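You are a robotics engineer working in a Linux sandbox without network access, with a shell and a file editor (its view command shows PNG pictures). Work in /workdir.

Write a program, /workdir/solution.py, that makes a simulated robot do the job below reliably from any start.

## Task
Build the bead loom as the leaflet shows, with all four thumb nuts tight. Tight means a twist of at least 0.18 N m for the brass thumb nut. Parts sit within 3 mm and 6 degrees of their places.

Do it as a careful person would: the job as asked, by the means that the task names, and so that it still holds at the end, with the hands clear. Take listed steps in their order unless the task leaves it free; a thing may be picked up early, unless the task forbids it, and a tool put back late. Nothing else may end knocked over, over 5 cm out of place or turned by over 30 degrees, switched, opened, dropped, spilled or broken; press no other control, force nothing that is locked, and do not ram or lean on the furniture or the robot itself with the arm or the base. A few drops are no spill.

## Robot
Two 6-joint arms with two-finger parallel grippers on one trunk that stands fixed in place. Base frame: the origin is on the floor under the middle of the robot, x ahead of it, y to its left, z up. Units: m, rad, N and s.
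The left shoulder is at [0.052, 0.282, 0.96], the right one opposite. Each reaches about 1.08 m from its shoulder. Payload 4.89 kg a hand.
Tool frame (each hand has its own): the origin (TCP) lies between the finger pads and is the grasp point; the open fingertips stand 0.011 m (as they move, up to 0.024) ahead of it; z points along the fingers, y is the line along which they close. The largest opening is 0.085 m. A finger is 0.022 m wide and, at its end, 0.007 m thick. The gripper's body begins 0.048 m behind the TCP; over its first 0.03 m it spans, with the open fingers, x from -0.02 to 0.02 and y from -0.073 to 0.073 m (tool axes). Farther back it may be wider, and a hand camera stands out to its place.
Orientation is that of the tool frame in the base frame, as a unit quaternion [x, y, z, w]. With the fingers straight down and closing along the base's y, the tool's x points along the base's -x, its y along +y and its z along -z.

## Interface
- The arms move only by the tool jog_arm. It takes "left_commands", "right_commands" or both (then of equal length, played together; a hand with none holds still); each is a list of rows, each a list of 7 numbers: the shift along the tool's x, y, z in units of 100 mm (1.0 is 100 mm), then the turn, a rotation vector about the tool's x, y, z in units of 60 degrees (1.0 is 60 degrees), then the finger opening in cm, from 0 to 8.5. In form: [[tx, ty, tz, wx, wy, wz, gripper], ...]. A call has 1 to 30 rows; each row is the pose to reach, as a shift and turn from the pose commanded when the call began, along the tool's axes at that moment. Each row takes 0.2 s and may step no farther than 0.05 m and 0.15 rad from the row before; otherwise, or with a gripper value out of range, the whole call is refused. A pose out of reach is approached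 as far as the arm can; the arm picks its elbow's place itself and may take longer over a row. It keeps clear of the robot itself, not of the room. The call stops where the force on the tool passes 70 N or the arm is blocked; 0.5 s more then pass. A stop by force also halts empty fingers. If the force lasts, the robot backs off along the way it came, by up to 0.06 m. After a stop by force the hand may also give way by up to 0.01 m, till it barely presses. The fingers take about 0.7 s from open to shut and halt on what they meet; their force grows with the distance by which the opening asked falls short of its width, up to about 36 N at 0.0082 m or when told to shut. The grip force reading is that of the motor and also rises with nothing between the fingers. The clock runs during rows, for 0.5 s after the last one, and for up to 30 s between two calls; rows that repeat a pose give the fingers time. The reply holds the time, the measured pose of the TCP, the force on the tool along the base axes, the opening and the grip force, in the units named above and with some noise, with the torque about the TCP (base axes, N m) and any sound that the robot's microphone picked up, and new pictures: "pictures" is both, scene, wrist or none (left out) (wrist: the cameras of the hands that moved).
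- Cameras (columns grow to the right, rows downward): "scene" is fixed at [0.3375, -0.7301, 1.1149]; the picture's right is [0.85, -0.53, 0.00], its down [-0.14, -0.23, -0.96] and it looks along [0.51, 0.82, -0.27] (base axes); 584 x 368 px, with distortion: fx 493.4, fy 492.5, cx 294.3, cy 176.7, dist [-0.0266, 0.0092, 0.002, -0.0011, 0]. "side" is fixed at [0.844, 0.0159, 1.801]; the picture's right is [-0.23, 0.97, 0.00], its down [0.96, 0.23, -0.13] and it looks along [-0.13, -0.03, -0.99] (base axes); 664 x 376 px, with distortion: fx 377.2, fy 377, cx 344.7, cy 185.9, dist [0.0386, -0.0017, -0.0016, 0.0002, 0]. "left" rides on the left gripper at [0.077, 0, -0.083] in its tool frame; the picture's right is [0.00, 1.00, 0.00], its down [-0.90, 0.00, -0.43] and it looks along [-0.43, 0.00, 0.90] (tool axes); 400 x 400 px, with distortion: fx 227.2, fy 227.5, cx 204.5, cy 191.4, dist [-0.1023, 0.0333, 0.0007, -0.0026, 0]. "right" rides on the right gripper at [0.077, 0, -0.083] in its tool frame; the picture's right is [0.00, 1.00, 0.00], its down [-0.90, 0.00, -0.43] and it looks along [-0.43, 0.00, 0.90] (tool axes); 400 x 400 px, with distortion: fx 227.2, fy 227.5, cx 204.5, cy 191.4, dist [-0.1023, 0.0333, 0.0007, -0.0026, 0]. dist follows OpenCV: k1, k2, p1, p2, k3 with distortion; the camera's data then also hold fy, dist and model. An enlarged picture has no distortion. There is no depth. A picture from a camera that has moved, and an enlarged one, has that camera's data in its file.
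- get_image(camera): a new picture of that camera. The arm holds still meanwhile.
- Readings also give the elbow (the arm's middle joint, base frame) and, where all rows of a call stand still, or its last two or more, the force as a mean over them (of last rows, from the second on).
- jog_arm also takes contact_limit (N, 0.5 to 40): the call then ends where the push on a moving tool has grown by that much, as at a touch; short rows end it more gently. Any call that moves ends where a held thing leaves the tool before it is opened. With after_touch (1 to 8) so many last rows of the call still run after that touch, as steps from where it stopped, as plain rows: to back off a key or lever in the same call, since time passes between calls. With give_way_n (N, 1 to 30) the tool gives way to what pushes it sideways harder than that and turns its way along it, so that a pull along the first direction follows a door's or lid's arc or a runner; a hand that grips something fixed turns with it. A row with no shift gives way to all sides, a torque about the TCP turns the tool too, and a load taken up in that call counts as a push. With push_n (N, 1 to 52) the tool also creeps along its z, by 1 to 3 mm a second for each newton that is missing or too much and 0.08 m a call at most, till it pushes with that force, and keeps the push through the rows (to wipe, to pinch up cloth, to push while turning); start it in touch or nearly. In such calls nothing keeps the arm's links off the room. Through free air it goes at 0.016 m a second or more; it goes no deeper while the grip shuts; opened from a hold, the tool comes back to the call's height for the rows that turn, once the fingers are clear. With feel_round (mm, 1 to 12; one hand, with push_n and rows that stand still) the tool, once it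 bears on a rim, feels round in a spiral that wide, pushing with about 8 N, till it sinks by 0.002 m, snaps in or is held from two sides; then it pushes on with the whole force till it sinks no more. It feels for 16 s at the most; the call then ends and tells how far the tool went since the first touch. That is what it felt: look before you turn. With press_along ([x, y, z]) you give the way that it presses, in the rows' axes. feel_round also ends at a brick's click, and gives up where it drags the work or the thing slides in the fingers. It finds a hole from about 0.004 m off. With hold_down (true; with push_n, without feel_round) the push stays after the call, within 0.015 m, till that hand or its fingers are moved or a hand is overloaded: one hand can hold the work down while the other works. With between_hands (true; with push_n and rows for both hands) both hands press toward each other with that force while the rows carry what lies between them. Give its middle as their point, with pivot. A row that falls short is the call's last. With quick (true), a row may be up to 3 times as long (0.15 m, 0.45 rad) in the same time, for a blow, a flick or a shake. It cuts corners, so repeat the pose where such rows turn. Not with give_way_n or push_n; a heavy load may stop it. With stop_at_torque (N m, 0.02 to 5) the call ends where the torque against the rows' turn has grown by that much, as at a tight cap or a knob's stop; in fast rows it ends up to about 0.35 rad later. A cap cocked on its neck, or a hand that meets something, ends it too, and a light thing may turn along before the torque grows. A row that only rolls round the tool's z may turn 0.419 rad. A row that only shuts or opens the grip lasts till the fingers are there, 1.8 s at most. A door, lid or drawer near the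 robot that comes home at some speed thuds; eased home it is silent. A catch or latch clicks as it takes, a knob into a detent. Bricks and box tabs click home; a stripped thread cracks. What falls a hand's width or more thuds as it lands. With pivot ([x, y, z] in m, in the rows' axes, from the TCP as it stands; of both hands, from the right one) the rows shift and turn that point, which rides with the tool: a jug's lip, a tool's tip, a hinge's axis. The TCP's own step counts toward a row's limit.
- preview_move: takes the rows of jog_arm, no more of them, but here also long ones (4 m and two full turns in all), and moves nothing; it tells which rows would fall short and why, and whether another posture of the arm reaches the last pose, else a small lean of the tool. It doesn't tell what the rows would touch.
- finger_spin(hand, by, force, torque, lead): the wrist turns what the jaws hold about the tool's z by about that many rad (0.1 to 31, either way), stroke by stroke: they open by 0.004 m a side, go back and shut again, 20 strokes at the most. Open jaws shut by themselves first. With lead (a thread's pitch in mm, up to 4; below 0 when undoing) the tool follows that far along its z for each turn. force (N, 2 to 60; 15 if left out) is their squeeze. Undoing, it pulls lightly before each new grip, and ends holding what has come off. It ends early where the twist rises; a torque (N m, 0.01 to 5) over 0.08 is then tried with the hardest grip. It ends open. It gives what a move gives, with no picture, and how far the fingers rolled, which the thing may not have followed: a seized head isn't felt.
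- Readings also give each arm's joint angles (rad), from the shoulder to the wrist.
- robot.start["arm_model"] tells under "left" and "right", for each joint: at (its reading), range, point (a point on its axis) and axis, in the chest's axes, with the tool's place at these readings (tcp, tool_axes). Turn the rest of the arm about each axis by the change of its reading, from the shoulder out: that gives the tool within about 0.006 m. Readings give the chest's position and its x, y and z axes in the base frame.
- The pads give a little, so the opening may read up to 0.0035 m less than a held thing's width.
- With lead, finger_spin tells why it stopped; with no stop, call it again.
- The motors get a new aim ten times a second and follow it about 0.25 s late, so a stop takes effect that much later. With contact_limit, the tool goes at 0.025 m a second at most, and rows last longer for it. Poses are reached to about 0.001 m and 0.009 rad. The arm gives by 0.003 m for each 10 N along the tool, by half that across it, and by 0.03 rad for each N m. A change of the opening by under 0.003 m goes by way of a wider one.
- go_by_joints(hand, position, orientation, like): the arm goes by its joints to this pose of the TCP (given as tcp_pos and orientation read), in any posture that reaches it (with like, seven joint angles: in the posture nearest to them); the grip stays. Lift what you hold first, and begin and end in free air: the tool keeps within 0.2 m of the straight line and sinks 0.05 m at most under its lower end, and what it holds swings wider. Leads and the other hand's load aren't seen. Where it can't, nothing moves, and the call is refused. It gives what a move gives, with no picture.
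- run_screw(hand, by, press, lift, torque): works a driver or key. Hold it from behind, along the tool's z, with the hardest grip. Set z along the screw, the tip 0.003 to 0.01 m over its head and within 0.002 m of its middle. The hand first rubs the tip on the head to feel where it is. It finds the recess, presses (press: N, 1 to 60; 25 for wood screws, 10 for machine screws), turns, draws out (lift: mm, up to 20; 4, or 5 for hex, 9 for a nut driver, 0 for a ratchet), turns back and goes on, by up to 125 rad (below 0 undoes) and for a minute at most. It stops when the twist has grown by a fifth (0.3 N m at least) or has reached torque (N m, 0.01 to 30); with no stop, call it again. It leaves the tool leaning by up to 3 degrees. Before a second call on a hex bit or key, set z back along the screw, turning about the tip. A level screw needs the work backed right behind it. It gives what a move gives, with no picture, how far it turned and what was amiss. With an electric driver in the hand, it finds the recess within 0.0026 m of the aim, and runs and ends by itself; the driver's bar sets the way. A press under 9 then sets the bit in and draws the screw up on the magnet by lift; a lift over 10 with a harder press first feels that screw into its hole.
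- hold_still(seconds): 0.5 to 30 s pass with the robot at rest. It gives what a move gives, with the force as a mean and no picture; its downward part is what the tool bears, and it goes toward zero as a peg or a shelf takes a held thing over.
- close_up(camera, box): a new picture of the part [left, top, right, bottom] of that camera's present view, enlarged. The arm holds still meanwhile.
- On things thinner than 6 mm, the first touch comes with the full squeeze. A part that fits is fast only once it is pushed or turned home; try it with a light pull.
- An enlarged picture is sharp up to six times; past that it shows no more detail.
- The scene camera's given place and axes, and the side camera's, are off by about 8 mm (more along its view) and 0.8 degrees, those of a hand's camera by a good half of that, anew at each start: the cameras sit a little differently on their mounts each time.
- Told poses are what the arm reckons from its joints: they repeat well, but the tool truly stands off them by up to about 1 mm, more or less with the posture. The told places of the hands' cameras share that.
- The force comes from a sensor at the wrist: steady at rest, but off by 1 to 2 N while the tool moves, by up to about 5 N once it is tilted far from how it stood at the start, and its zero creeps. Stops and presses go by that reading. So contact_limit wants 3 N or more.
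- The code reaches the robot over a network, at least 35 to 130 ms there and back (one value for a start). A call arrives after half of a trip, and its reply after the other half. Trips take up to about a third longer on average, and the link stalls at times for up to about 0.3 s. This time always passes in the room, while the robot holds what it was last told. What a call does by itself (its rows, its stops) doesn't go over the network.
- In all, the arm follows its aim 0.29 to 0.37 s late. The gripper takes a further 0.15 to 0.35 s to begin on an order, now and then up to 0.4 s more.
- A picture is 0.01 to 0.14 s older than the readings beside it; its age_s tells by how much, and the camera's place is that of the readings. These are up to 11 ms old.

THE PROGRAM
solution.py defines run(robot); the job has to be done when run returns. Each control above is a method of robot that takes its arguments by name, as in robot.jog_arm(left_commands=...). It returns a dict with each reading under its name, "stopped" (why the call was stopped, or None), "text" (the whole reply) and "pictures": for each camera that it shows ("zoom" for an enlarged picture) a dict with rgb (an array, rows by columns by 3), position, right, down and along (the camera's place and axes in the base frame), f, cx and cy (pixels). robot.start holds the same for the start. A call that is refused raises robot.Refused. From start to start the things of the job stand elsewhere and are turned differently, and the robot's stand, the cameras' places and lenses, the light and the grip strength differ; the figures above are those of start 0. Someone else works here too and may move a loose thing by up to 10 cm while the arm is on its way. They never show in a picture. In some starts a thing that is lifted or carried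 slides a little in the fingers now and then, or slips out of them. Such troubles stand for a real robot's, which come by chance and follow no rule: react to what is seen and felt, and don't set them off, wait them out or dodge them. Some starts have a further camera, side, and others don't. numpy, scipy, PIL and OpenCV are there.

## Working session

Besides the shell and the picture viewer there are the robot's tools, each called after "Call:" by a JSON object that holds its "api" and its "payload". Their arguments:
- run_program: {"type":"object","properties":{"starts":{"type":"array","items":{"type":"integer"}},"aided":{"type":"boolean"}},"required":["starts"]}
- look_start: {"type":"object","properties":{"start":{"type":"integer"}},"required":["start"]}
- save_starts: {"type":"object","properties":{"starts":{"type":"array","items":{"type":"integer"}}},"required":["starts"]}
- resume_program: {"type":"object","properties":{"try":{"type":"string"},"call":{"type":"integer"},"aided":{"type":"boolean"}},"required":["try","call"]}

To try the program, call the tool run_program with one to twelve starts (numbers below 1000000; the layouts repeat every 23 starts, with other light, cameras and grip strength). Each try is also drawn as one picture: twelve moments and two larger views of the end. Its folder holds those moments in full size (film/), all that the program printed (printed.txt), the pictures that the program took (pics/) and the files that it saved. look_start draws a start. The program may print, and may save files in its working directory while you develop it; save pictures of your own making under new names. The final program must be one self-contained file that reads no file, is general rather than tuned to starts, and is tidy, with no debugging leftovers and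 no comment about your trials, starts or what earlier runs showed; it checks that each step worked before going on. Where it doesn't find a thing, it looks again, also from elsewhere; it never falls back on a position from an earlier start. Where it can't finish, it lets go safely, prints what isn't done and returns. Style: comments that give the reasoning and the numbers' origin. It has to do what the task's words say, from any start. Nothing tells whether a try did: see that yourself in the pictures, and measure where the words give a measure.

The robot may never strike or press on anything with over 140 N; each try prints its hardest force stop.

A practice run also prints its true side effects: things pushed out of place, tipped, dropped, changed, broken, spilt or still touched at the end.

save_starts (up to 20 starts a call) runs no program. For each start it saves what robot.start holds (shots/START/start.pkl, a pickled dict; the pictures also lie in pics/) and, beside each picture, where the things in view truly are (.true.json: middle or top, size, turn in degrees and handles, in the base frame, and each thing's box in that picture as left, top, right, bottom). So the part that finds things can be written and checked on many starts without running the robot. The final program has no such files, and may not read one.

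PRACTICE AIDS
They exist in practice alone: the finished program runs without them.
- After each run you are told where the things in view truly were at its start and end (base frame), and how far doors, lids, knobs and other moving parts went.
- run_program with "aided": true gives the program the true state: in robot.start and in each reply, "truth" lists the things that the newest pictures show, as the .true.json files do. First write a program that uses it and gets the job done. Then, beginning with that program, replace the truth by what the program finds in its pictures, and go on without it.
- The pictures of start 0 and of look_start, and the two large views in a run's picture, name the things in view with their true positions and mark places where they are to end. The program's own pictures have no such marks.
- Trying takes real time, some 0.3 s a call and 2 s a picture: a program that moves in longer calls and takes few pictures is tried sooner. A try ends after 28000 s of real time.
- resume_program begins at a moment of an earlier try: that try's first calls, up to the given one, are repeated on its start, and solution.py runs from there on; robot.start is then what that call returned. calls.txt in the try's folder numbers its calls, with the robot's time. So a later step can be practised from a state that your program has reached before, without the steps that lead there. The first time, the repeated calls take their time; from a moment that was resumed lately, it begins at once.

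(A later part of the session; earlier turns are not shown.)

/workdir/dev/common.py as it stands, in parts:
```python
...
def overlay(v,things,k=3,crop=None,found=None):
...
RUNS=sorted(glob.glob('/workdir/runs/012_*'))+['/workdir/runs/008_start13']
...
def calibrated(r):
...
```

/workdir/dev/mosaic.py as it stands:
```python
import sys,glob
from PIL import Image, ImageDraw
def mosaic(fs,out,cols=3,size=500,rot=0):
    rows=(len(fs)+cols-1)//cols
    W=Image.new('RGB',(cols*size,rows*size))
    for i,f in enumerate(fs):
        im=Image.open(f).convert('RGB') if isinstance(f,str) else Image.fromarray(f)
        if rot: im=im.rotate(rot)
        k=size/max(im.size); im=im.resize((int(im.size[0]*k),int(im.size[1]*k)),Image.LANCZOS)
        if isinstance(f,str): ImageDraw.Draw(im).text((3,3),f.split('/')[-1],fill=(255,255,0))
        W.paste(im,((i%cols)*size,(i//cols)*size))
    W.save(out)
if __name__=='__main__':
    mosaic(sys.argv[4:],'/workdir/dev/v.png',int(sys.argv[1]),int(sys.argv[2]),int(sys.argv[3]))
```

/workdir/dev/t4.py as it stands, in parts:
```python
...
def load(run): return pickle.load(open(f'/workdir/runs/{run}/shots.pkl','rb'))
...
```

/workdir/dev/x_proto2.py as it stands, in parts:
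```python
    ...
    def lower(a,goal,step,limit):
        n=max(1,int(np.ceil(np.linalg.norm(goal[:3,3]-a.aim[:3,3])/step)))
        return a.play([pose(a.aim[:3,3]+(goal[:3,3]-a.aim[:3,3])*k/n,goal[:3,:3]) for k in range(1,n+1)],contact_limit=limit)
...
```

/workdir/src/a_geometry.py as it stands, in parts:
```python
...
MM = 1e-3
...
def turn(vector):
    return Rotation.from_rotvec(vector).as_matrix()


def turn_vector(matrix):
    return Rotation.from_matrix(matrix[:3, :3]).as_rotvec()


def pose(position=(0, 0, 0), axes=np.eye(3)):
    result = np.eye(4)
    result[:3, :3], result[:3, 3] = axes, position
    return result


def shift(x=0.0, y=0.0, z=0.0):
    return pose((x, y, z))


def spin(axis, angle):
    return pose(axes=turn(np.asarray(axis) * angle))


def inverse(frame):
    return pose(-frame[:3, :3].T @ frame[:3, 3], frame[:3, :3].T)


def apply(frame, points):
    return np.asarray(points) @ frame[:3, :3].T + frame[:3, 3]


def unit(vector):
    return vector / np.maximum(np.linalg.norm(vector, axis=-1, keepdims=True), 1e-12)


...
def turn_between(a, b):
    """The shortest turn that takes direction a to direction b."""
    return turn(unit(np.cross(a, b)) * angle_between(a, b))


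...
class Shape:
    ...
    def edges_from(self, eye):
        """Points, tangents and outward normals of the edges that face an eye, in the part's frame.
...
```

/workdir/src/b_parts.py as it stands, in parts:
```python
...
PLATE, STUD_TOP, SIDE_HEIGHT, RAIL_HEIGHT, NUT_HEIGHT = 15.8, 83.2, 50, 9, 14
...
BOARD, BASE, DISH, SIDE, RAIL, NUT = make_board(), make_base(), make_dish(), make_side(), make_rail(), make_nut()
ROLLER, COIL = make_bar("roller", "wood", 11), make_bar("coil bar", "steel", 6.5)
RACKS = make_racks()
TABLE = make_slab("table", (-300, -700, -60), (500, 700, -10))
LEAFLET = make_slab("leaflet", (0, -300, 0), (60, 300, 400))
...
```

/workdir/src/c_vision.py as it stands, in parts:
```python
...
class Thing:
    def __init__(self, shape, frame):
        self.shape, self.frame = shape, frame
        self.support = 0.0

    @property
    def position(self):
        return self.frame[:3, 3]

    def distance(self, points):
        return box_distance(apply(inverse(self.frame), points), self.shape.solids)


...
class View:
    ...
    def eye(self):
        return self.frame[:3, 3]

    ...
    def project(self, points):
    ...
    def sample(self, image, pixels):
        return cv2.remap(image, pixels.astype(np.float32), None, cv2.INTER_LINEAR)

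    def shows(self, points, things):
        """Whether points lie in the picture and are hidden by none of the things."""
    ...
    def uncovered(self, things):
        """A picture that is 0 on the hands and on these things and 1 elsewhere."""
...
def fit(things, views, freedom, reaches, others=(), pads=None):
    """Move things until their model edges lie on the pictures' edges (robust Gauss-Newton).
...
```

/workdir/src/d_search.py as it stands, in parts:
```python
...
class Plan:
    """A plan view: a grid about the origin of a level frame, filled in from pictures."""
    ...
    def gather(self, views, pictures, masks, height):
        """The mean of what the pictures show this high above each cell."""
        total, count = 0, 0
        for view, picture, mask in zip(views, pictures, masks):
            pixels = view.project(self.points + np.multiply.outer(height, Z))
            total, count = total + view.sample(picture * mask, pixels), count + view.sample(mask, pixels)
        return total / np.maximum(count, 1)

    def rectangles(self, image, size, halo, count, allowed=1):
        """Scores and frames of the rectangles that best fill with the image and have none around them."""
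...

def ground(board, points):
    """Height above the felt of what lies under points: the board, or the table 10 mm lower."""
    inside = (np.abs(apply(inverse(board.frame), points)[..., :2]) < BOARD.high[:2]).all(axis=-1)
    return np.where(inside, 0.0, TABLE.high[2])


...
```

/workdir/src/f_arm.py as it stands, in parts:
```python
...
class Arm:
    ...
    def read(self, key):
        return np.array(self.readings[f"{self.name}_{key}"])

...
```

View /workdir/dev/v.png

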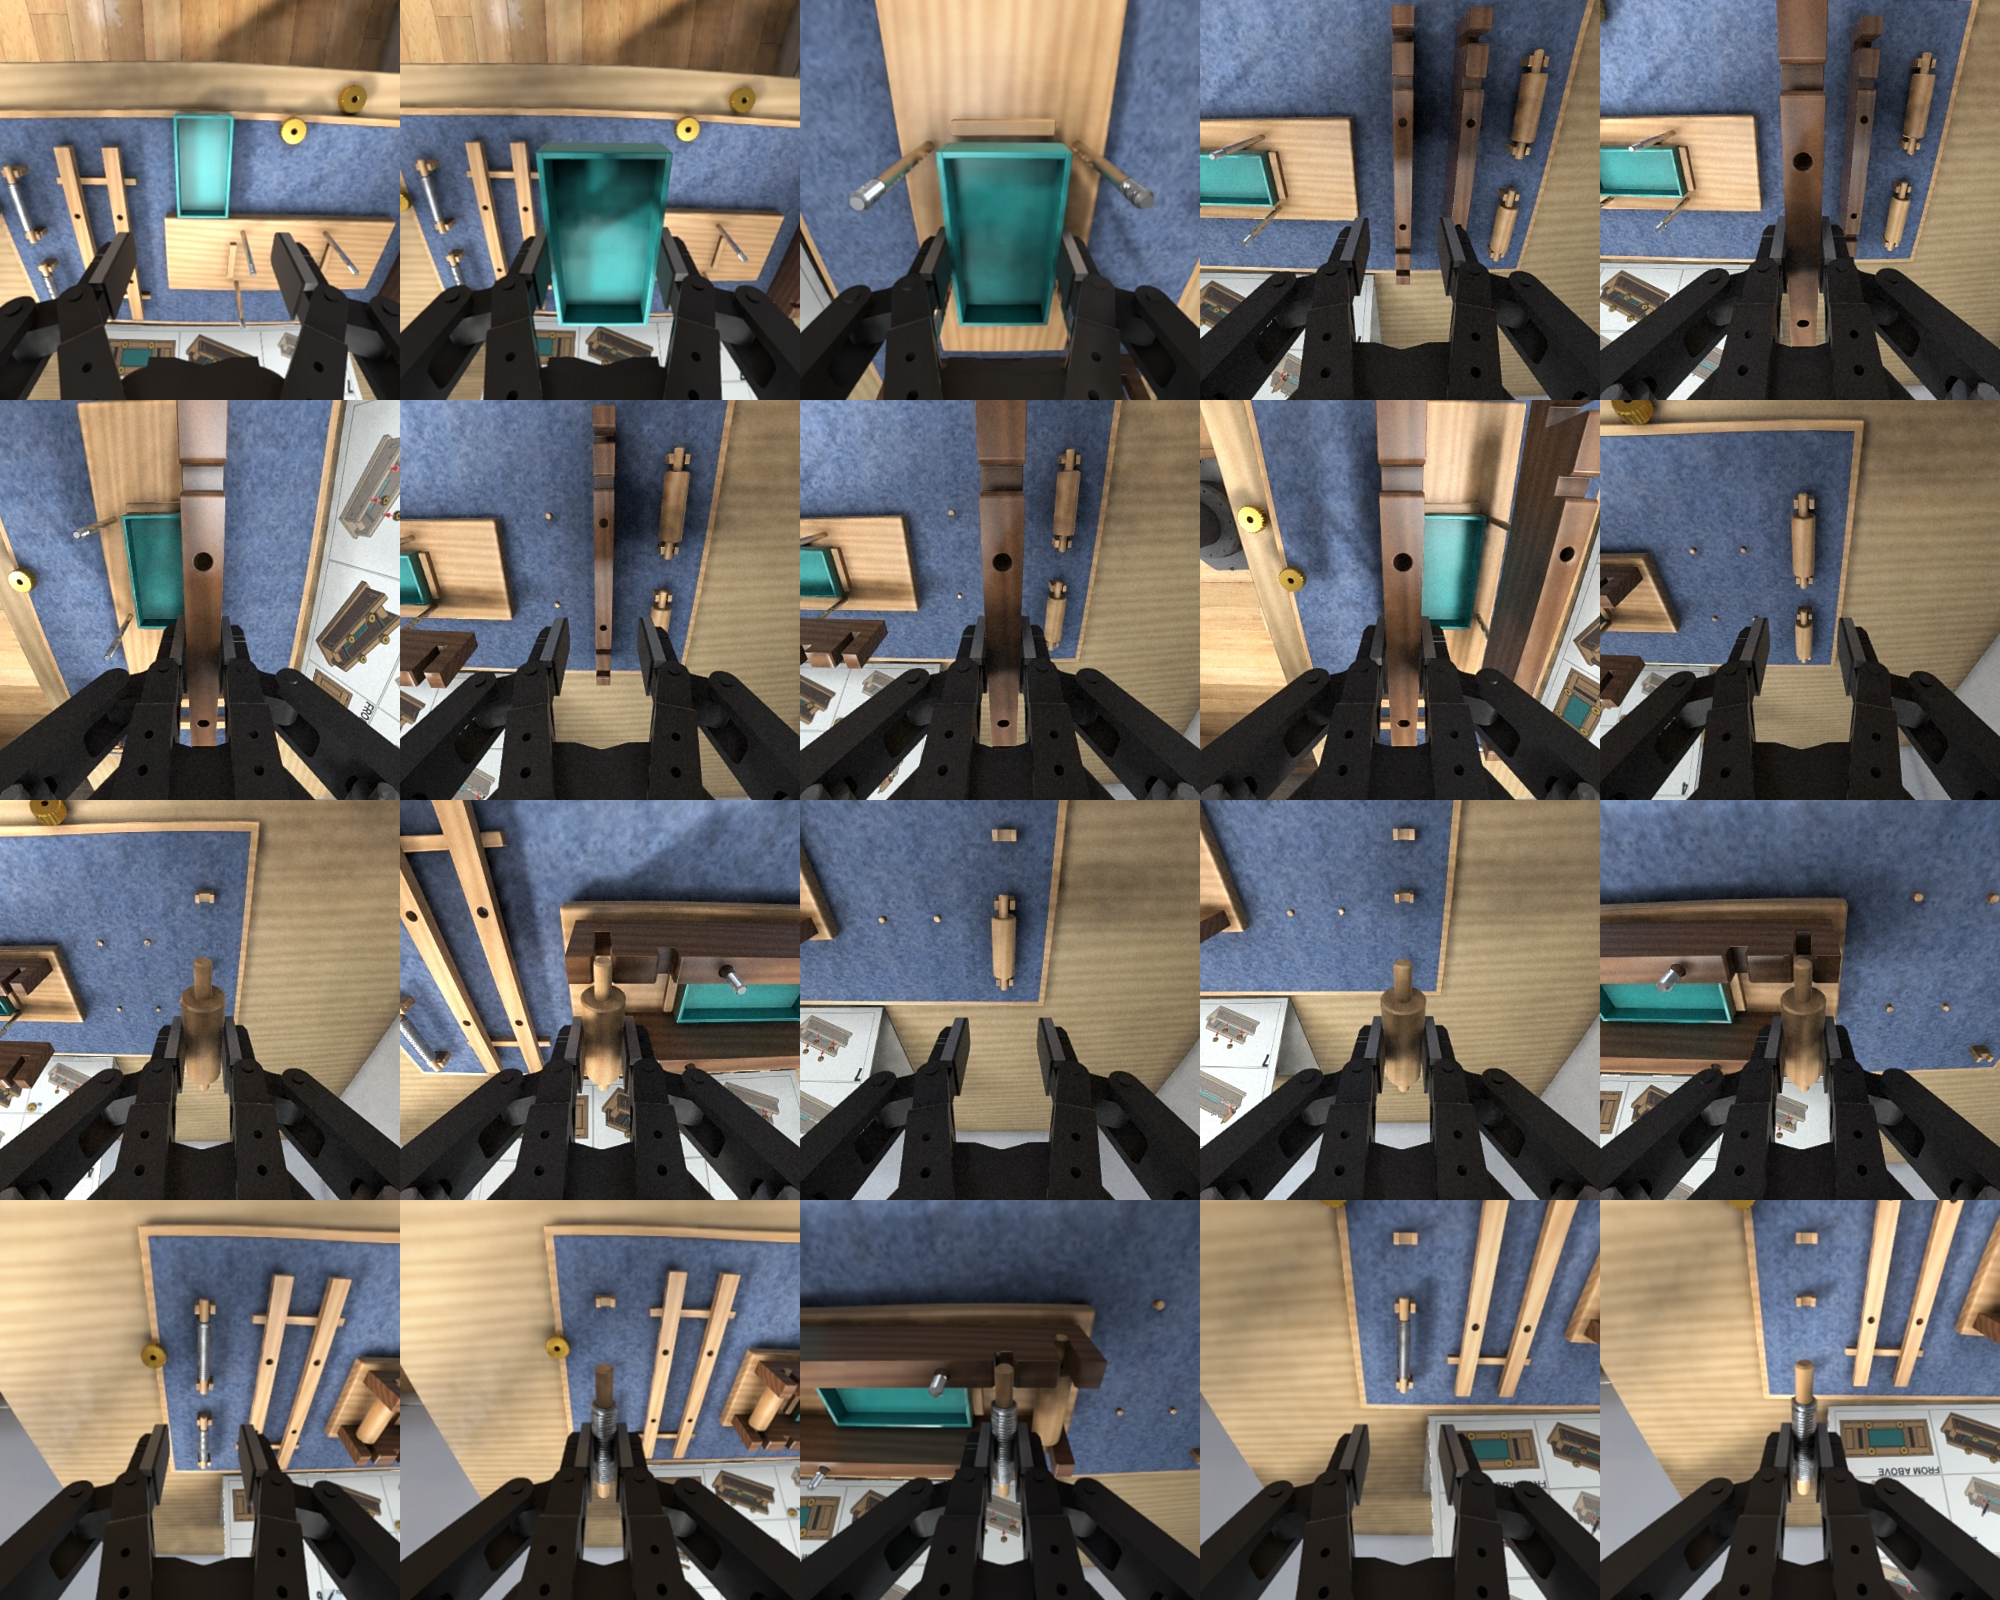

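```bash
cd /workdir; python3 - <<'E'
p='src/d_search.py'; s=open(p).read()
a=s.index("def ground(board, points):")
s=s[:a]+'''# How a part can lie: its roll about its length, the outline and the height of its top, and the height of
# its origin (mm; for rails and bars between lying in the rack and lying on the felt).
STANCES = {
    BASE: [(0, (280, 114), PLATE, 0)],
    SIDE: [(0, (260, 16), 48, 25), (np.pi / 2, (260, 50), 16, 8)],
    DISH: [(0, (110, 56), 12, 9)],
    RAIL: [(0, (260, 16), 14, 9)],
    ROLLER: [(0, (92, 17), 17, 14)],
    COIL: [(0, (60, 13), 17, 14)],
    NUT: [(0, (23, 23), 11, 7)],
}
RACKED = {RAIL: 12 * MM, ROLLER: 16 * MM, COIL: 16 * MM}  # height of the middle when in the rack
FREE = np.array([8 * MM, 8 * MM, 8 * MM, 0.2, 0.2, 0.1])
LEVEL = FREE * [1, 1, 0.02, 0, 0, 1]


def tidy_axes(shape, axes):
    """Of the orientations that look alike, the one with z most nearly up and, for a nut, x level."""
    if shape in (ROLLER, COIL):
        across = unit(np.cross(Z, axes[:, 0]))
        return np.column_stack([axes[:, 0], across, np.cross(axes[:, 0], across)])
    if shape in (RAIL, NUT) and axes[2, 2] < 0:
        axes = axes @ turn(np.pi * X)
    if shape is NUT and axes[2, 2] < 0.9999:
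        across = unit(np.cross(Z, axes[:, 2]))
        return np.column_stack([across, np.cross(axes[:, 2], across), axes[:, 2]])
    return axes


def levelled(axes):
    """The nearest orientation in which a part lies on one of its long faces."""
    return turn_between(max((*axes.T[1:], *-axes.T[1:]), key=lambda axis: axis[2]), Z) @ axes


class Bench:
    """The board and what is fixed about it."""

    def __init__(self, frame):
        self.frame = frame
        self.board, self.racks, self.table = (Thing(shape, frame) for shape in (BOARD, RACKS, TABLE))
        self.leaflet = Thing(LEAFLET, frame @ shift(0.18, 0, TABLE.high[2]) @ spin(Y, np.radians(30)))
        self.fixed = [self.board, self.racks, self.table, self.leaflet]

    def ground(self, points):
        """Height of what lies under points: the felt, or the table 10 mm lower."""
        inside = (np.abs(apply(inverse(self.frame), points)[..., :2]) < BOARD.high[:2]).all(axis=-1)
        return self.frame[2, 3] + np.where(inside, 0.0, TABLE.high[2])

    def rest(self, shape, frame):
        """The frame raised or lowered until the part stands on the felt, the table or its rack."""
        skin = apply(frame, shape.skin)
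        lowest = skin[skin[:, 2] < skin[:, 2].min() + MM].mean(axis=0)
        frame = shift(z=self.ground(lowest) - skin[:, 2].min() + max(shape.low[2], 0)) @ frame
        if shape in RACKED and self.racks.distance(apply(frame, shape.skin)).min() < -MM:
            frame[2, 3] = self.frame[2, 3] + RACKED[shape]
        return frame

    def refine(self, thing, views, others, rough=False):
        """The best fit near a guess: resting level, unless a tilted or raised pose suits the pictures better."""
        shape = thing.shape
        probes = apply(thing.frame, np.outer((-0.7, 0, 0.7), shape.high[0] * X))
        views = [view for view in views if view.shows(probes, []).any()]
        if not views:
            return Thing(shape, thing.frame)
        scale = np.median([view.focal[0] / np.linalg.norm(view.eye - thing.position) for view in views])
        reaches = np.maximum(np.array((7, 4, 2, 1) if rough else (4, 2, 1, 0.6)) * MM * scale, 1.5)

        def attempt(frame, freedom, passes=slice(None)):
            trial = Thing(shape, frame)
            fit([trial], views, freedom, reaches[passes], [self.board, *others])
            return Thing(shape, pose(trial.position, tidy_axes(shape, trial.frame[:3, :3])), trial.support)

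        def rested(trial, freedom):
            """Slide it along the line of sight, which a single picture fixes least, to its resting height."""
            sight = unit(np.mean([unit(view.eye - trial.position) for view in views], axis=0))
            rise = self.rest(shape, trial.frame)[2, 3] - trial.position[2]
            return attempt(pose(sight * rise / sight[2]) @ trial.frame, freedom, slice(1, None))

        level = levelled(thing.frame[:3, :3]) if shape is not NUT else np.eye(3)
        best = flat = rested(attempt(self.rest(shape, pose(thing.position, level)), LEVEL, slice(2)), LEVEL)
        starts = [thing.frame[:3, :3]]
        if shape is NUT and flat.support < 0.75:  # nuts often lean on the board's edge
            starts += [self.frame[:3, :3] @ turn(angle * way) for angle in (0.35, 0.7, 1.05) for way in (X, Y, -X, -Y)]
        for axes in starts:
            trial = attempt(pose(thing.position, axes), FREE)
            slope = np.linalg.norm(turn_vector(trial.frame[:3, :3] @ levelled(trial.frame[:3, :3]).T))
            raised = trial.position[2] - self.rest(shape, trial.frame)[2, 3]
            if slope > (0.17 if shape is NUT else 0.08) and raised < 6 * MM:
                trial = rested(trial, FREE * [1, 1, 0.05, 1, 1, 1])
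            elif raised < 6 * MM:
                continue
            if trial.support > max(best.support, flat.support + 0.06):
                best = trial
        return best

    def search(self, shape, count, views, others, centre=None):
        """Up to `count` parts of one shape, besides the other things: anywhere, or within 0.16 m of a centre."""
        if centre is None:
            plan = Plan(self.frame, (0.3, 0.56), 3 * MM)
        else:
            plan = Plan(pose([*centre[:2], self.frame[2, 3]], self.frame[:3, :3]), [0.16 + shape.high[0]] * 2, 3 * MM)
        x, y, _ = apply(inverse(self.frame), plan.points).transpose(2, 0, 1)
        # The table ends 45 mm before the board, and the leaflet stands 20 mm behind it.
        allowed = (x > -0.215) & ((x < 0.175) | (np.abs(y) > 0.3)) & (np.abs(y) < 0.54)
        border = np.abs(np.maximum(np.abs(x) - 0.161, np.abs(y) - 0.356)) < 6 * MM  # the board's wooden frame
        pictures = [view.materials[shape.material] for view in views]
        masks = [view.uncovered(others) for view in views]
        floor, guesses = self.ground(plan.points) - self.frame[2, 3], []
        for roll, size, top, height in STANCES[shape]:
            image = plan.gather(views, pictures, masks, floor + top * MM) * ~(border & (shape.material == "wood"))
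            for score, frame in plan.rectangles(image, np.array(size) * MM, 12 * MM, count + 2, allowed):
                frame[2, 3] = self.ground(frame[:3, 3]) + height * MM
                guesses += [(score, Thing(shape, frame @ spin(X, angle))) for angle in sorted({roll, -roll})]
        rated = []
        for score, guess in guesses:
            if score > 0.2:
                thing = self.refine(guess, views, others, rough=True)
                rated.append((thing.support * np.sqrt(score * stands_out(thing, views, others)), thing))
                thing.info = (score, rated[-1][0])
        found = []
        for rating, thing in sorted(rated, key=lambda pair: -pair[0]):
            skin = apply(thing.frame, shape.skin)
            if rating > 0.1 and all((other.distance(skin) < MM).mean() < 0.1 for other in others + found):
                found.append(thing)
        return found


def stands_out(thing, views, others):
    """By how much the part's material is likelier just inside its outline than just outside."""
    values = [np.zeros((2, 5))]
    for view in views:
        points, _, outward = thing.shape.edges_from(apply(inverse(thing.frame), view.eye))
        world = apply(thing.frame, points)
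        seen = outward.any(axis=1) & view.shows(world, [thing, *view.hands, *others])
        if seen.any():
            step = outward[seen] @ thing.frame[:3, :3].T
            pixels = view.project(np.stack([world[seen] - 3 * MM * step, world[seen] + 4 * MM * step]))
            materials = ("steel", "wood") if thing.shape is COIL else (thing.shape.material,)
            values.append(view.sample(sum(view.materials[name] for name in materials), pixels))
    return max(0.0, np.hstack(values).mean(axis=1) @ (1, -0.5))
'''
open(p,'w').write(s)
p='src/c_vision.py'; s=open(p).read()
s=s.replace('''    def __init__(self, shape, frame):
        self.shape, self.frame = shape, frame
        self.support = 0.0
''','''    """A shape at a pose; `support` is the share of its visible edges that the last fit found in the pictures."""

    def __init__(self, shape, frame, support=0.0):
        self.shape, self.frame, self.support = shape, frame, support
''')
open(p,'w').write(s)
E
cd dev; cat > t14.py <<'E'
from common import *
for r in (RUNS if len(sys.argv)<2 else [x for x in RUNS if x.split('start')[-1] in sys.argv[1:]]):
    V,b,T,S=calibrated(r); print(r[-8:],b.position*1000)
    B=Bench(b.frame)
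    known=[]
    for sh,n in((BASE,1),(SIDE,2),(DISH,1),(RAIL,2),(ROLLER,2),(COIL,2),(NUT,4)):
        t0=time.time(); F=B.search(sh,n,V,known); known+=F[:n]
        out=[]
        for k,f in enumerate(F):
            t=min((t for t in T if t.shape is sh),key=lambda t:np.linalg.norm(t.position-f.position))
            e=(f.position-t.position)*1000
            out.append(('' if k<n else '  X')+'[%.2f s%.2f r%.2f e%s t%.0f/%d]'%(f.info[0],f.support,f.info[1],'%.1f,%.1f'%(np.hypot(*e[:2]),e[2]),np.degrees(np.arccos(min(1,f.frame[2,2]))),t.tilt))
        print('  ',sh.name[:6],'%.1fs'%(time.time()-t0),*out)
    if len(sys.argv)>1: mosaic([overlay(v,known) for v in V],'v.png',4,490)
E
python3 t14.py
```

```text
2_start1 [855.81  29.59 748.79]
   base 1.3s [0.79 s0.70 r0.41 e0.9,-1.0 t0/0]
   side 2.6s [0.69 s0.82 r0.61 e0.9,0.1 t0/0] [0.45 s0.88 r0.54 e0.6,0.2 t0/0]
   dish 0.3s [0.65 s0.85 r0.65 e1.5,-0.8 t0/0]
   rail 0.9s [0.71 s0.93 r0.66 e1.2,-0.4 t0/0] [0.69 s0.89 r0.59 e1.2,-0.3 t0/0]   X[0.33 s0.41 r0.18 e317.8,-20.3 t0/0]   X[0.37 s0.43 r0.14 e501.5,-2.7 t0/0]
   roller 0.5s [0.65 s0.78 r0.46 e0.9,-1.0 t0/0] [0.31 s0.80 r0.25 e1.0,-0.4 t0/0]   X[0.40 s0.31 r0.12 e836.5,-20.4 t0/0]   X[0.34 s0.29 r0.12 e694.3,-17.8 t0/0]
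   coil b 0.5s [0.68 s0.74 r0.47 e1.0,-1.1 t0/0] [0.59 s0.76 r0.44 e1.1,-0.6 t0/0]   X[0.34 s0.47 r0.16 e573.1,-22.3 t0/0]   X[0.45 s0.22 r0.11 e824.4,-21.7 t0/0]
   nut 1.7s [0.83 s0.81 r0.72 e0.8,0.9 t12/0] [0.84 s0.81 r0.68 e1.6,-1.2 t0/0] [0.70 s0.89 r0.62 e1.2,-1.4 t0/0] [0.65 s0.81 r0.53 e1.0,-1.8 t0/0]
_start11 [860.16  73.31 749.29]
   base 1.4s [0.82 s0.76 r0.47 e1.2,-0.5 t0/0]
   side 2.7s [0.66 s0.93 r0.67 e0.8,-0.9 t0/0] [0.50 s0.89 r0.54 e0.7,-0.5 t0/0]
   dish 0.3s [0.63 s0.87 r0.67 e0.9,-1.3 t0/0]
   rail 0.9s [0.75 s0.87 r0.63 e1.3,-0.9 t0/0] [0.71 s0.75 r0.52 e1.4,-1.0 t0/0]   X[0.52 s0.45 r0.21 e501.3,1.0 t0/0]   X[0.43 s0.39 r0.18 e284.9,-13.0 t11/0]
   roller 0.5s [0.73 s0.77 r0.52 e0.3,-1.4 t0/0] [0.71 s0.70 r0.45 e0.3,-1.8 t0/0]   X[0.37 s0.28 r0.13 e764.4,-20.4 t0/0]
   coil b 0.6s [0.67 s0.63 r0.41 e1.4,-0.8 t0/0] [0.74 s0.43 r0.28 e6.8,-2.6 t0/0]   X[0.46 s0.34 r0.14 e110.9,-24.6 t0/0]   X[0.39 s0.40 r0.12 e440.6,-11.3 t0/0]
   nut 2.1s [0.78 s0.82 r0.69 e0.8,-1.2 t0/0] [0.86 s0.78 r0.68 e0.5,2.2 t28/23] [0.73 s0.79 r0.58 e1.5,-1.3 t0/0] [0.77 s0.63 r0.52 e1.3,2.1 t53/51]
_start17 [810.25  72.91 749.37]
   base 1.2s [0.94 s0.76 r0.54 e1.5,-0.6 t0/0]
   side 2.1s [0.65 s0.90 r0.65 e1.0,-0.9 t0/0] [0.57 s0.82 r0.55 e0.9,-0.4 t0/0]
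   dish 0.3s [0.67 s0.48 r0.22 e7.0,-6.3 t0/11]
   rail 1.0s [0.84 s0.87 r0.70 e1.7,-0.0 t0/0] [0.79 s0.89 r0.68 e1.7,-0.1 t0/0]   X[0.60 s0.38 r0.21 e500.6,1.8 t0/0]
   roller 0.5s [0.81 s0.75 r0.56 e0.7,-1.4 t0/0] [0.85 s0.66 r0.51 e1.0,-1.5 t0/0]
   coil b 0.4s [0.72 s0.52 r0.34 e0.7,-0.8 t0/0] [0.79 s0.46 r0.33 e6.1,-2.5 t0/0]   X[0.45 s0.29 r0.14 e806.8,-22.3 t0/0]
   nut 1.6s [0.87 s0.91 r0.78 e1.4,-1.6 t0/0] [0.81 s0.85 r0.70 e1.1,-1.4 t0/0] [0.84 s0.85 r0.68 e2.3,-1.3 t0/0] [0.80 s0.62 r0.53 e1.4,2.7 t56/54]
2_start2 [625.68 520.12 749.01]
   base 1.2s [0.86 s0.84 r0.53 e0.1,-0.4 t0/0]
   side 2.5s [0.61 s0.93 r0.66 e0.6,-0.3 t0/0] [0.39 s0.95 r0.54 e0.7,-0.4 t0/0]
   dish 0.3s [0.71 s0.90 r0.74 e0.1,-1.3 t0/0]
   rail 0.9s [0.75 s0.96 r0.69 e0.9,-0.4 t0/0] [0.74 s0.85 r0.60 e0.9,-0.7 t0/0]   X[0.36 s0.44 r0.20 e331.7,-13.9 t12/0]   X[0.44 s0.44 r0.17 e499.4,-0.5 t0/0]
   roller 0.5s [0.71 s0.78 r0.51 e0.5,-1.2 t0/0] [0.46 s0.81 r0.38 e0.2,-1.0 t0/0]   X[0.36 s0.37 r0.16 e852.5,-4.7 t0/0]   X[0.34 s0.30 r0.13 e750.0,-13.0 t5/0]
   coil b 0.6s [0.59 s0.76 r0.45 e0.8,-1.4 t0/0] [0.58 s0.66 r0.37 e0.8,-1.9 t0/0]   X[0.32 s0.36 r0.11 e225.7,-20.5 t0/0]
   nut 0.5s [0.81 s0.87 r0.77 e0.1,-0.6 t0/0] [0.83 s0.90 r0.75 e0.4,-1.6 t0/0] [0.82 s0.84 r0.74 e1.3,-1.1 t0/0] [0.74 s0.88 r0.67 e0.4,-1.1 t0/0]
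2_start5 [858.93 -24.48 748.73]
   base 1.1s [0.93 s0.79 r0.54 e0.3,1.1 t0/0]
   side 1.8s [0.80 s0.90 r0.76 e0.8,0.4 t90/90] [0.74 s0.93 r0.76 e0.5,0.4 t0/0]
   dish 0.3s [0.71 s0.51 r0.34 e1.2,-6.9 t0/13]
   rail 0.8s [0.80 s0.91 r0.71 e1.1,1.4 t0/0] [0.82 s0.87 r0.69 e1.1,0.1 t0/0]   X[0.59 s0.45 r0.24 e500.8,-0.1 t0/0]   X[0.41 s0.40 r0.21 e355.2,-16.0 t12/0]
   roller 0.5s [0.77 s0.86 r0.66 e0.3,-0.5 t0/0] [0.77 s0.84 r0.62 e0.3,-0.3 t0/0]   X[0.37 s0.34 r0.16 e822.9,-7.3 t0/0]   X[0.36 s0.28 r0.13 e520.9,-15.4 t0/0]
   coil b 0.4s [0.75 s0.72 r0.53 e1.0,-1.1 t0/0] [0.76 s0.52 r0.35 e3.6,-2.5 t0/0]   X[0.59 s0.31 r0.16 e254.1,-13.4 t2/0]   X[0.36 s0.31 r0.14 e816.4,-15.9 t0/0]
   nut 1.5s [0.82 s0.85 r0.69 e1.1,-1.9 t0/0] [0.81 s0.80 r0.69 e1.3,1.3 t26/22] [0.74 s0.82 r0.59 e0.7,0.3 t0/0] [0.75 s0.80 r0.57 e0.5,0.3 t0/0]
2_start7 [860.32  22.51 749.82]
   base 1.1s [0.94 s0.82 r0.58 e1.6,-0.8 t0/0]
   side 1.9s [0.65 s0.89 r0.64 e0.9,-0.9 t0/0] [0.58 s0.87 r0.59 e0.8,-0.8 t0/0]
   dish 0.3s [0.65 s0.90 r0.71 e1.2,-2.1 t0/0]
   rail 0.8s [0.81 s0.95 r0.73 e2.0,-0.4 t0/0] [0.84 s0.83 r0.65 e2.1,-0.1 t0/0]   X[0.62 s0.37 r0.20 e500.4,-0.3 t0/0]   X[0.39 s0.39 r0.20 e313.6,-12.8 t11/0]
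   roller 0.4s [0.79 s0.79 r0.61 e0.3,-0.9 t0/0] [0.81 s0.73 r0.56 e0.4,-0.5 t0/0]   X[0.36 s0.28 r0.13 e825.6,-12.9 t0/0]   X[0.34 s0.27 r0.12 e711.1,-22.2 t0/0]
   coil b 0.4s [0.70 s0.61 r0.41 e2.6,-1.0 t0/0] [0.77 s0.47 r0.33 e6.8,-2.9 t0/0]   X[0.47 s0.29 r0.15 e805.3,-18.8 t0/0]   X[0.45 s0.31 r0.15 e298.7,-14.4 t0/0]
   nut 2.2s [0.82 s0.96 r0.78 e1.4,-2.8 t0/0] [0.81 s0.82 r0.72 e0.8,-2.0 t0/0] [0.79 s0.64 r0.43 e2.4,1.2 t39/56] [0.72 s0.53 r0.33 e1.2,-6.7 t0/63]
2_start9 [860.34  74.91 749.09]
   base 1.1s [0.93 s0.81 r0.53 e0.6,0.3 t0/0]
   side 1.8s [0.67 s0.93 r0.72 e0.7,-0.2 t0/0] [0.64 s0.79 r0.58 e0.1,-0.4 t90/90]
   dish 0.3s [0.70 s0.87 r0.71 e0.9,-0.7 t0/0]
   rail 0.9s [0.78 s0.95 r0.71 e0.4,0.4 t0/0] [0.80 s0.93 r0.71 e0.5,-0.1 t0/0]   X[0.58 s0.41 r0.21 e499.3,-0.1 t0/0]
   roller 0.4s [0.77 s0.78 r0.56 e0.2,-0.9 t0/0] [0.79 s0.71 r0.50 e0.5,-1.0 t0/0]   X[0.32 s0.28 r0.12 e739.5,-23.5 t0/0]   X[0.32 s0.26 r0.11 e844.2,-16.4 t0/0]
   coil b 0.5s [0.74 s0.54 r0.39 e1.2,-0.3 t0/0] [0.66 s0.54 r0.34 e3.1,-2.7 t0/0]   X[0.40 s0.38 r0.17 e848.6,-20.5 t0/0]
   nut 1.5s [0.82 s0.95 r0.81 e0.2,-2.0 t0/0] [0.84 s0.86 r0.73 e0.6,-0.6 t0/0] [0.83 s0.85 r0.68 e0.7,-1.5 t0/0] [0.80 s0.72 r0.60 e1.7,1.8 t49/47]
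_start13 [861.55 124.68 750.21]
   base 1.1s [0.93 s0.82 r0.52 e1.1,1.2 t0/0]
   side 1.9s [0.73 s0.90 r0.65 e0.9,0.7 t90/90] [0.58 s0.90 r0.64 e1.0,-0.3 t0/0]
   dish 0.4s [0.67 s0.89 r0.69 e1.5,-0.7 t0/0]
   rail 0.8s [0.80 s0.93 r0.71 e1.4,0.9 t0/0] [0.76 s0.91 r0.65 e1.3,1.0 t0/0]   X[0.50 s0.39 r0.18 e499.6,1.0 t0/0]   X[0.36 s0.36 r0.16 e333.0,-12.0 t10/0]
   roller 0.5s [0.73 s0.70 r0.47 e0.7,-1.1 t0/0] [0.67 s0.74 r0.46 e1.0,-1.0 t0/0]   X[0.37 s0.25 r0.11 e844.7,-15.5 t0/0]
   coil b 0.4s [0.64 s0.64 r0.40 e1.6,-1.3 t0/0] [0.74 s0.53 r0.38 e2.6,-0.0 t0/0]   X[0.31 s0.33 r0.13 e804.1,-11.9 t2/0]
   nut 0.5s [0.82 s0.80 r0.70 e0.8,1.0 t0/0] [0.80 s0.80 r0.65 e3.2,-1.7 t0/0] [0.77 s0.81 r0.62 e1.6,-0.1 t0/0] [0.68 s0.80 r0.52 e1.4,-0.3 t0/0]
```

```bash
cd /workdir; cut -c1-210 runs/011_start18/log.txt | sed -n 1,175p | grep -v "^      \|^\[" | head -120; python3 - <<'E'
import pickle
S=pickle.load(open('/workdir/runs/011_start18/shots.pkl','rb'))
print(S[-1]['read']['text'])
print(S[-1]['truth'][0])
E
```

```text
regripped t 239.7 real 5 [856.8   2.7 845.3] F [0.5 0.1 0.3] T [np.float64(0.01), np.float64(0.05), np.float64(0.0)] w 0.016 33.7 None
wiggled t 243.3 real 17 [856.9   3.  841.5] F [0.2 1.9 0.9] T [np.float64(0.01), np.float64(0.05), np.float64(0.02)] w 0.016 33.3 None
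probe 0 0 t 246.5 real 25 [857.1   2.9 844.8] F [ 0.  -0.1  0.7] T [np.float64(0.02), np.float64(-0.01), np.float64(0.01)] w 0.016 33.8 stopped in row 6 (right hand): the force on the tool changed by as much as
   >> stopped in row 6 (right hand): the force on the tool changed by as much as was asked; the commanded pose now lies on the row's line, as far along as the tool got
   wiggled t 250.0 real 38 [856.5   3.3 841.4] F [-0.2  2.   0.2] T [np.float64(0.05), np.float64(0.01), np.float64(0.01)] w 0.016 33.5 None
probe -0.8 0 t 253.3 real 49 [856.8   3.1 844.4] F [0.4 0.1 1.1] T [np.float64(-0.02), np.float64(0.06), np.float64(0.01)] w 0.016 34.2 stopped in row 7 (right hand): the force on the tool changed by as much as
   >> stopped in row 7 (right hand): the force on the tool changed by as much as was asked; the commanded pose now lies on the row's line, as far along as the tool got
   felt t 270.6 real 131 [855.8   3.5 840.1] F [-2.4  0.3  9.2] T [np.float64(-0.01), np.float64(0.2), np.float64(-0.02)] w 0.016 34.1 None
   >> the right tool went since the first touch: [-0.001, 0.0004, -0.003]
probe 0.8 0 t 273.3 real 141 [856.6   3.5 843.5] F [-3.3  0.5  0. ] T [np.float64(0.11), np.float64(0.08), np.float64(-0.04)] w 0.016 33.3 stopped in row 4 (right hand): the force on the tool changed by as much
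   >> stopped in row 4 (right hand): the force on the tool changed by as much as was asked; the commanded pose now lies on the row's line, as far along as the tool got
   wiggled t 276.9 real 153 [857.2   3.4 843. ] F [-4.4 -0.2  3.9] T [np.float64(0.22), np.float64(0.11), np.float64(0.03)] w 0.016 33.6 None
probe 0 -0.8 t 279.7 real 163 [857.2   2.5 844.9] F [-3.7  1.  -0.1] T [np.float64(-0.02), np.float64(0.01), np.float64(0.23)] w 0.016 33.6 stopped in row 5 (right hand): the force on the tool changed by as muc
   >> stopped in row 5 (right hand): the force on the tool changed by as much as was asked; the commanded pose now lies on the row's line, as far along as the tool got
   felt t 297.0 real 228 [857.5   2.4 844.7] F [-6.6  4.4  8.4] T [np.float64(-0.01), np.float64(0.11), np.float64(-0.19)] w 0.016 33.8 None
   >> the right tool went since the first touch: [0.0003, -0.0002, -0.0001]
probe 0 0.8 t 299.7 real 238 [857.7   2.3 845.3] F [-0.2  0.7 -0.1] T [np.float64(-0.06), np.float64(0.0), np.float64(0.06)] w 0.016 33.7 stopped in row 4 (right hand): the force on the tool changed by as much 
   >> stopped in row 4 (right hand): the force on the tool changed by as much as was asked; the commanded pose now lies on the row's line, as far along as the tool got
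   wiggled t 303.2 real 250 [857.8   2.3 845.3] F [-2.4  1.4  5.4] T [np.float64(-0.07), np.float64(0.12), np.float64(0.04)] w 0.016 33.9 None
probe 0 0 t 306.0 real 259 [857.6   2.2 845.4] F [0.4 0.7 0.3] T [np.float64(-0.08), np.float64(0.02), np.float64(0.0)] w 0.016 33.7 stopped in row 4 (right hand): the force on the tool changed by as much as wa
   >> stopped in row 4 (right hand): the force on the tool changed by as much as was asked; the commanded pose now lies on the row's line, as far along as the tool got
   wiggled t 309.5 real 270 [857.4   2.2 840.7] F [0.4 1.5 3.3] T [np.float64(-0.1), np.float64(0.0), np.float64(0.01)] w 0.016 33.5 None
  truth bead loom base [0.817, 0.024, 0.792] -91.0 0 d 0.0
  truth loom cap rail [0.81, -0.215, 0.762] 0.0 0 d 0.0
PICK rail spare 0.1268197950729203
gripped t 324.3 real 294 [ 809.8 -215.   780.7] F [ 0.4  0.2 -0.1] T [np.float64(-0.02), np.float64(0.02), np.float64(0.0)] w 0.016 33.8 None
lifted t 327.4 real 300 [ 809.7 -215.1  919.7] F [ 0.4 -0.2  0. ] T [np.float64(0.04), np.float64(0.06), np.float64(-0.03)] w 0.016 34.1 None
rail 2 wiggled t 337.2 real 327 [777.   25.1 840.1] F [ 1.6 -0.6  3.8] T [np.float64(-0.02), np.float64(0.06), np.float64(0.01)] w 0.016 33.9 None
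  truth loom cap rail [0.778, 0.025, 0.821] 89.0 0 d 1.0
  truth bead loom base [0.817, 0.024, 0.792] -91.0 0 d 0.0
  truth brass thumb nut [0.628, 0.077, 0.747] -143.0 0 d 0.0
PICK nut spare 0.23786542469192762
gripped t 352.8 real 353 [628.5  77.2 768.5] F [0.  0.7 0. ] T [np.float64(-0.09), np.float64(0.02), np.float64(0.02)] w 0.0256 34.0 None
lifted t 355.9 real 358 [627.9  76.3 920.3] F [ 0.   0.6 -0.4] T [np.float64(-0.08), np.float64(0.02), np.float64(0.01)] w 0.0256 34.6 None
roll 0.27944123954122674 -0.02055876045877329
nut on stud t 364.7 real 380 [777.2  74.2 860.5] F [0.1 0.4 1.5] T [np.float64(0.01), np.float64(0.06), np.float64(-0.01)] w 0.0256 34.2 stopped in row 12 (left hand): the force on the tool changed by as much a
   >> stopped in row 12 (left hand): the force on the tool changed by as much as was asked; the commanded pose now lies on the row's line, as far along as the tool got
stroke 0 t 373.0 real 409 [778.   74.8 858.3] F [0.3 0.9 0.1] T [np.float64(-0.12), np.float64(0.04), np.float64(0.01)] w 0.0336 0.2 None
stroke 1 t 380.9 real 433 [777.9  75.  857.5] F [-0.1  0.5 -0.1] T [np.float64(-0.06), np.float64(0.0), np.float64(0.03)] w 0.0336 0.1 None
stroke 2 t 388.7 real 457 [778.3  75.1 856.5] F [0.2 0.2 0.2] T [np.float64(-0.01), np.float64(0.02), np.float64(0.01)] w 0.034 0.1 None
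stroke 3 t 396.2 real 480 [777.9  74.4 855.7] F [0.1 0.5 0.1] T [np.float64(-0.05), np.float64(0.0), np.float64(0.02)] w 0.0344 0.1 None
stroke 4 t 403.8 real 505 [778.2  74.4 855.1] F [0.5 0.  0.1] T [np.float64(0.01), np.float64(0.08), np.float64(0.02)] w 0.034 0.0 None
stroke 5 t 411.6 real 533 [778.3  74.7 853.9] F [0.5 0.7 0.2] T [np.float64(-0.09), np.float64(0.08), np.float64(0.02)] w 0.0336 0.1 None
stroke 6 t 415.1 real 551 [778.2  75.3 853.4] F [0.7 2.2 0.3] T [np.float64(0.08), np.float64(0.0), np.float64(-0.04)] w 0.0252 12.0 stopped in row 13 (left hand): the torque grew by the amount asked; the comma
   >> stopped in row 13 (left hand): the torque grew by the amount asked; the commanded pose is now the measured one
still t 416.8 real 560 [778.2  75.3 853.4] F [ 1.2  2.8 -0.3] T [np.float64(0.05), np.float64(-0.03), np.float64(-0.01)] w 0.0252 12.2 None
open still t 424.8 real 572 [777.7  74.6 853.2] F [0.1 1.  0.3] T [np.float64(-0.12), np.float64(0.0), np.float64(0.02)] w 0.034 0.1 None
tight 0 t 427.1 real 582 [777.8  74.5 853.3] F [0.1 1.1 0.1] T [np.float64(-0.14), np.float64(0.05), np.float64(0.11)] w 0.0256 33.8 None
  still t 428.2 real 588 [777.8  74.5 853.3] F [-0.5  0.   0.4] T [np.float64(-0.07), np.float64(0.0), np.float64(0.05)] w 0.0256 34.0 None
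tight 1 t 430.0 real 598 [777.7  74.5 853.3] F [ 1.3  2.9 -0.7] T [np.float64(-0.02), np.float64(0.0), np.float64(0.13)] w 0.0252 34.0 None
  still t 431.1 real 604 [777.7  74.5 853.3] F [ 0.9  3.8 -0.3] T [np.float64(-0.02), np.float64(-0.05), np.float64(0.07)] w 0.0252 33.7 None
tight 2 t 432.9 real 614 [777.6  74.6 853.3] F [0.5 0.5 0. ] T [np.float64(-0.01), np.float64(0.08), np.float64(0.15)] w 0.0252 33.4 None
  still t 434.0 real 620 [777.6  74.6 853.3] F [-0.5  0.8  0.2] T [np.float64(-0.06), np.float64(-0.01), np.float64(0.07)] w 0.0252 34.1 None
tight 3 t 435.8 real 630 [777.6  74.6 853.2] F [ 1.4  3.3 -0.6] T [np.float64(-0.02), np.float64(0.07), np.float64(0.2)] w 0.0252 34.2 None
  still t 436.9 real 635 [777.5  74.6 853.2] F [ 0.5  2.7 -0.6] T [np.float64(0.0), np.float64(-0.12), np.float64(0.1)] w 0.0252 33.6 None
tight 4 t 438.7 real 646 [777.5  74.7 853.2] F [0.6 0.9 0.1] T [np.float64(-0.06), np.float64(0.08), np.float64(0.3)] w 0.0252 34.3 None
  still t 439.8 real 651 [777.4  74.7 853.2] F [-1.1  1.1  0.9] T [np.float64(-0.19), np.float64(0.06), np.float64(0.14)] w 0.0252 33.8 None
tight 5 t 441.6 real 661 [777.4  74.8 853.2] F [ 1.4  2.4 -0.1] T [np.float64(-0.11), np.float64(-0.02), np.float64(0.32)] w 0.0252 33.5 None
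  still t 442.7 real 667 [777.4  74.7 853.2] F [1.2 3.8 1. ] T [np.float64(-0.26), np.float64(0.08), np.float64(0.19)] w 0.0252 33.9 None
  truth brass thumb nut [0.661, 0.016, 0.757] -102.0 0 d 0.0
PICK nut spare 0.16107007645321247
gripped t 457.9 real 694 [659.   16.3 777.9] F [ 0.6 -0.2  0.2] T [np.float64(0.03), np.float64(0.07), np.float64(0.0)] w 0.0252 33.5 None
lifted t 460.9 real 701 [659.2  16.2 919.5] F [ 0.2 -0.1 -0.3] T [np.float64(0.02), np.float64(0.02), np.float64(-0.03)] w 0.0252 33.7 None
roll -0.3391012533949574 -0.6391012533949572
nut on stud t 471.4 real 726 [775.3 -24.8 860.9] F [ 0.1 -0.1  0.8] T [np.float64(0.02), np.float64(-0.01), np.float64(0.0)] w 0.0252 33.7 stopped in row 11 (right hand): the force on the tool changed by as muc
   >> stopped in row 11 (right hand): the force on the tool changed by as much as was asked; the commanded pose now lies on the row's line, as far along as the tool got
stroke 0 t 478.5 real 749 [775.5 -24.7 859. ] F [0.3 0.4 0. ] T [np.float64(-0.03), np.float64(0.01), np.float64(0.01)] w 0.0344 0.1 None
stroke 1 t 485.9 real 769 [775.7 -24.7 858.6] F [0.1 0.2 0.1] T [np.float64(-0.02), np.float64(0.01), np.float64(0.0)] w 0.0344 0.0 None
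stroke 2 t 493.8 real 790 [775.5 -24.6 857.3] F [-0.1 -0.2  0.1] T [np.float64(0.04), np.float64(-0.03), np.float64(-0.01)] w 0.034 0.0 None
stroke 3 t 501.4 real 812 [775.9 -24.7 856.6] F [0.4 0.  0.3] T [np.float64(0.01), np.float64(0.04), np.float64(0.01)] w 0.0336 0.1 None
stroke 4 t 509.1 real 833 [775.7 -24.5 855. ] F [ 0.5 -0.4  0.2] T [np.float64(0.07), np.float64(0.07), np.float64(-0.02)] w 0.0344 0.0 None
stroke 5 t 516.6 real 857 [775.9 -24.5 854.5] F [ 0.5 -0.4  0.4] T [np.float64(0.06), np.float64(0.05), np.float64(0.0)] w 0.0344 0.0 None
stroke 6 t 524.2 real 878 [776.  -24.3 854.2] F [-0.2  0.1  0.1] T [np.float64(0.0), np.float64(-0.03), np.float64(-0.01)] w 0.0336 0.1 None
stroke 7 t 526.4 real 887 [775.8 -24.7 854. ] F [ 0.6 -0.1 -0.2] T [np.float64(0.05), np.float64(0.07), np.float64(-0.08)] w 0.0252 33.5 stopped in row 6 (right hand): the torque grew by the amount asked; the c
   >> stopped in row 6 (right hand): the torque grew by the amount asked; the commanded pose is now the measured one
still t 528.1 real 894 [775.8 -24.7 854. ] F [-0.3  0.2  0.1] T [np.float64(0.02), np.float64(-0.02), np.float64(-0.04)] w 0.0252 34.0 None
open still t 533.7 real 902 [776.2 -25.3 853.7] F [ 0.1  0.  -0.2] T [np.float64(0.01), np.float64(-0.01), np.float64(0.0)] w 0.0344 0.0 None
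tight 0 t 535.8 real 910 [775.6 -25.2 853.8] F [-3.3  0.8  0.4] T [np.float64(-0.01), np.float64(0.03), np.float64(0.09)] w 0.0256 34.0 None
  still t 536.9 real 914 [775.6 -25.2 853.8] F [-3.3  0.8  0. ] T [np.float64(0.0), np.float64(-0.03), np.float64(0.05)] w 0.0256 34.2 None
tight 1 t 538.7 real 922 [775.6 -25.3 853.8] F [-2.6  0.7  0.1] T [np.float64(0.08), np.float64(0.07), np.float64(0.11)] w 0.0252 34.0 None
  still t 539.8 real 927 [775.6 -25.3 853.8] F [-3.5  0.8  0. ] T [np.float64(0.02), np.float64(-0.07), np.float64(0.05)] w 0.0252 34.0 None
tight 2 t 541.6 real 936 [775.6 -25.2 853.8] F [-2.2  1.2 -0.1] T [np.float64(0.03), np.float64(0.0), np.float64(0.19)] w 0.0252 33.9 None
  still t 542.7 real 941 [775.7 -25.2 853.8] F [-3.3  1.5  0. ] T [np.float64(-0.07), np.float64(-0.06), np.float64(0.1)] w 0.0252 33.7 None
tight 3 t 544.5 real 951 [775.8 -25.  853.7] F [-3.   1.8 -0.1] T [np.float64(0.05), np.float64(0.03), np.float64(0.29)] w 0.0252 33.5 None
  still t 545.6 real 956 [775.8 -25.  853.7] F [-3.5  2.1  0.1] T [np.float64(0.22), np.float64(0.08), np.float64(0.13)] w 0.0252 34.0 None
tight 4 t 547.4 real 966 [776.  -25.  853.7] F [-0.4 -0.3  0.1] T [np.float64(0.04), np.float64(-0.01), np.float64(0.31)] w 0.0252 33.9 None
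  still t 548.5 real 972 [775.9 -25.  853.7] F [ 0.1  0.4 -0.1] T [np.float64(0.21), np.float64(0.12), np.float64(0.09)] w 0.0252 33.8 None
tight 5 t 550.3 real 982 [775.9 -25.1 853.7] F [-0.5  0.   0. ] T [np.float64(-0.03), np.float64(-0.03), np.float64(0.38)] w 0.0256 34.0 None
  still t 551.4 real 987 [775.9 -25.1 853.7] F [-0.3 -1.4 -0.2] T [np.float64(0.26), np.float64(0.06), np.float64(0.14)] w 0.0256 33.6 None
taken
{'name': 'bead loom base', 'centre': [0.818, 0.024, 0.792], 'size': [0.28, 0.114, 0.083], 'yaw': -91.0, 'tilt': 0, 'foot_top_z': [0.75, 0.833]}
```

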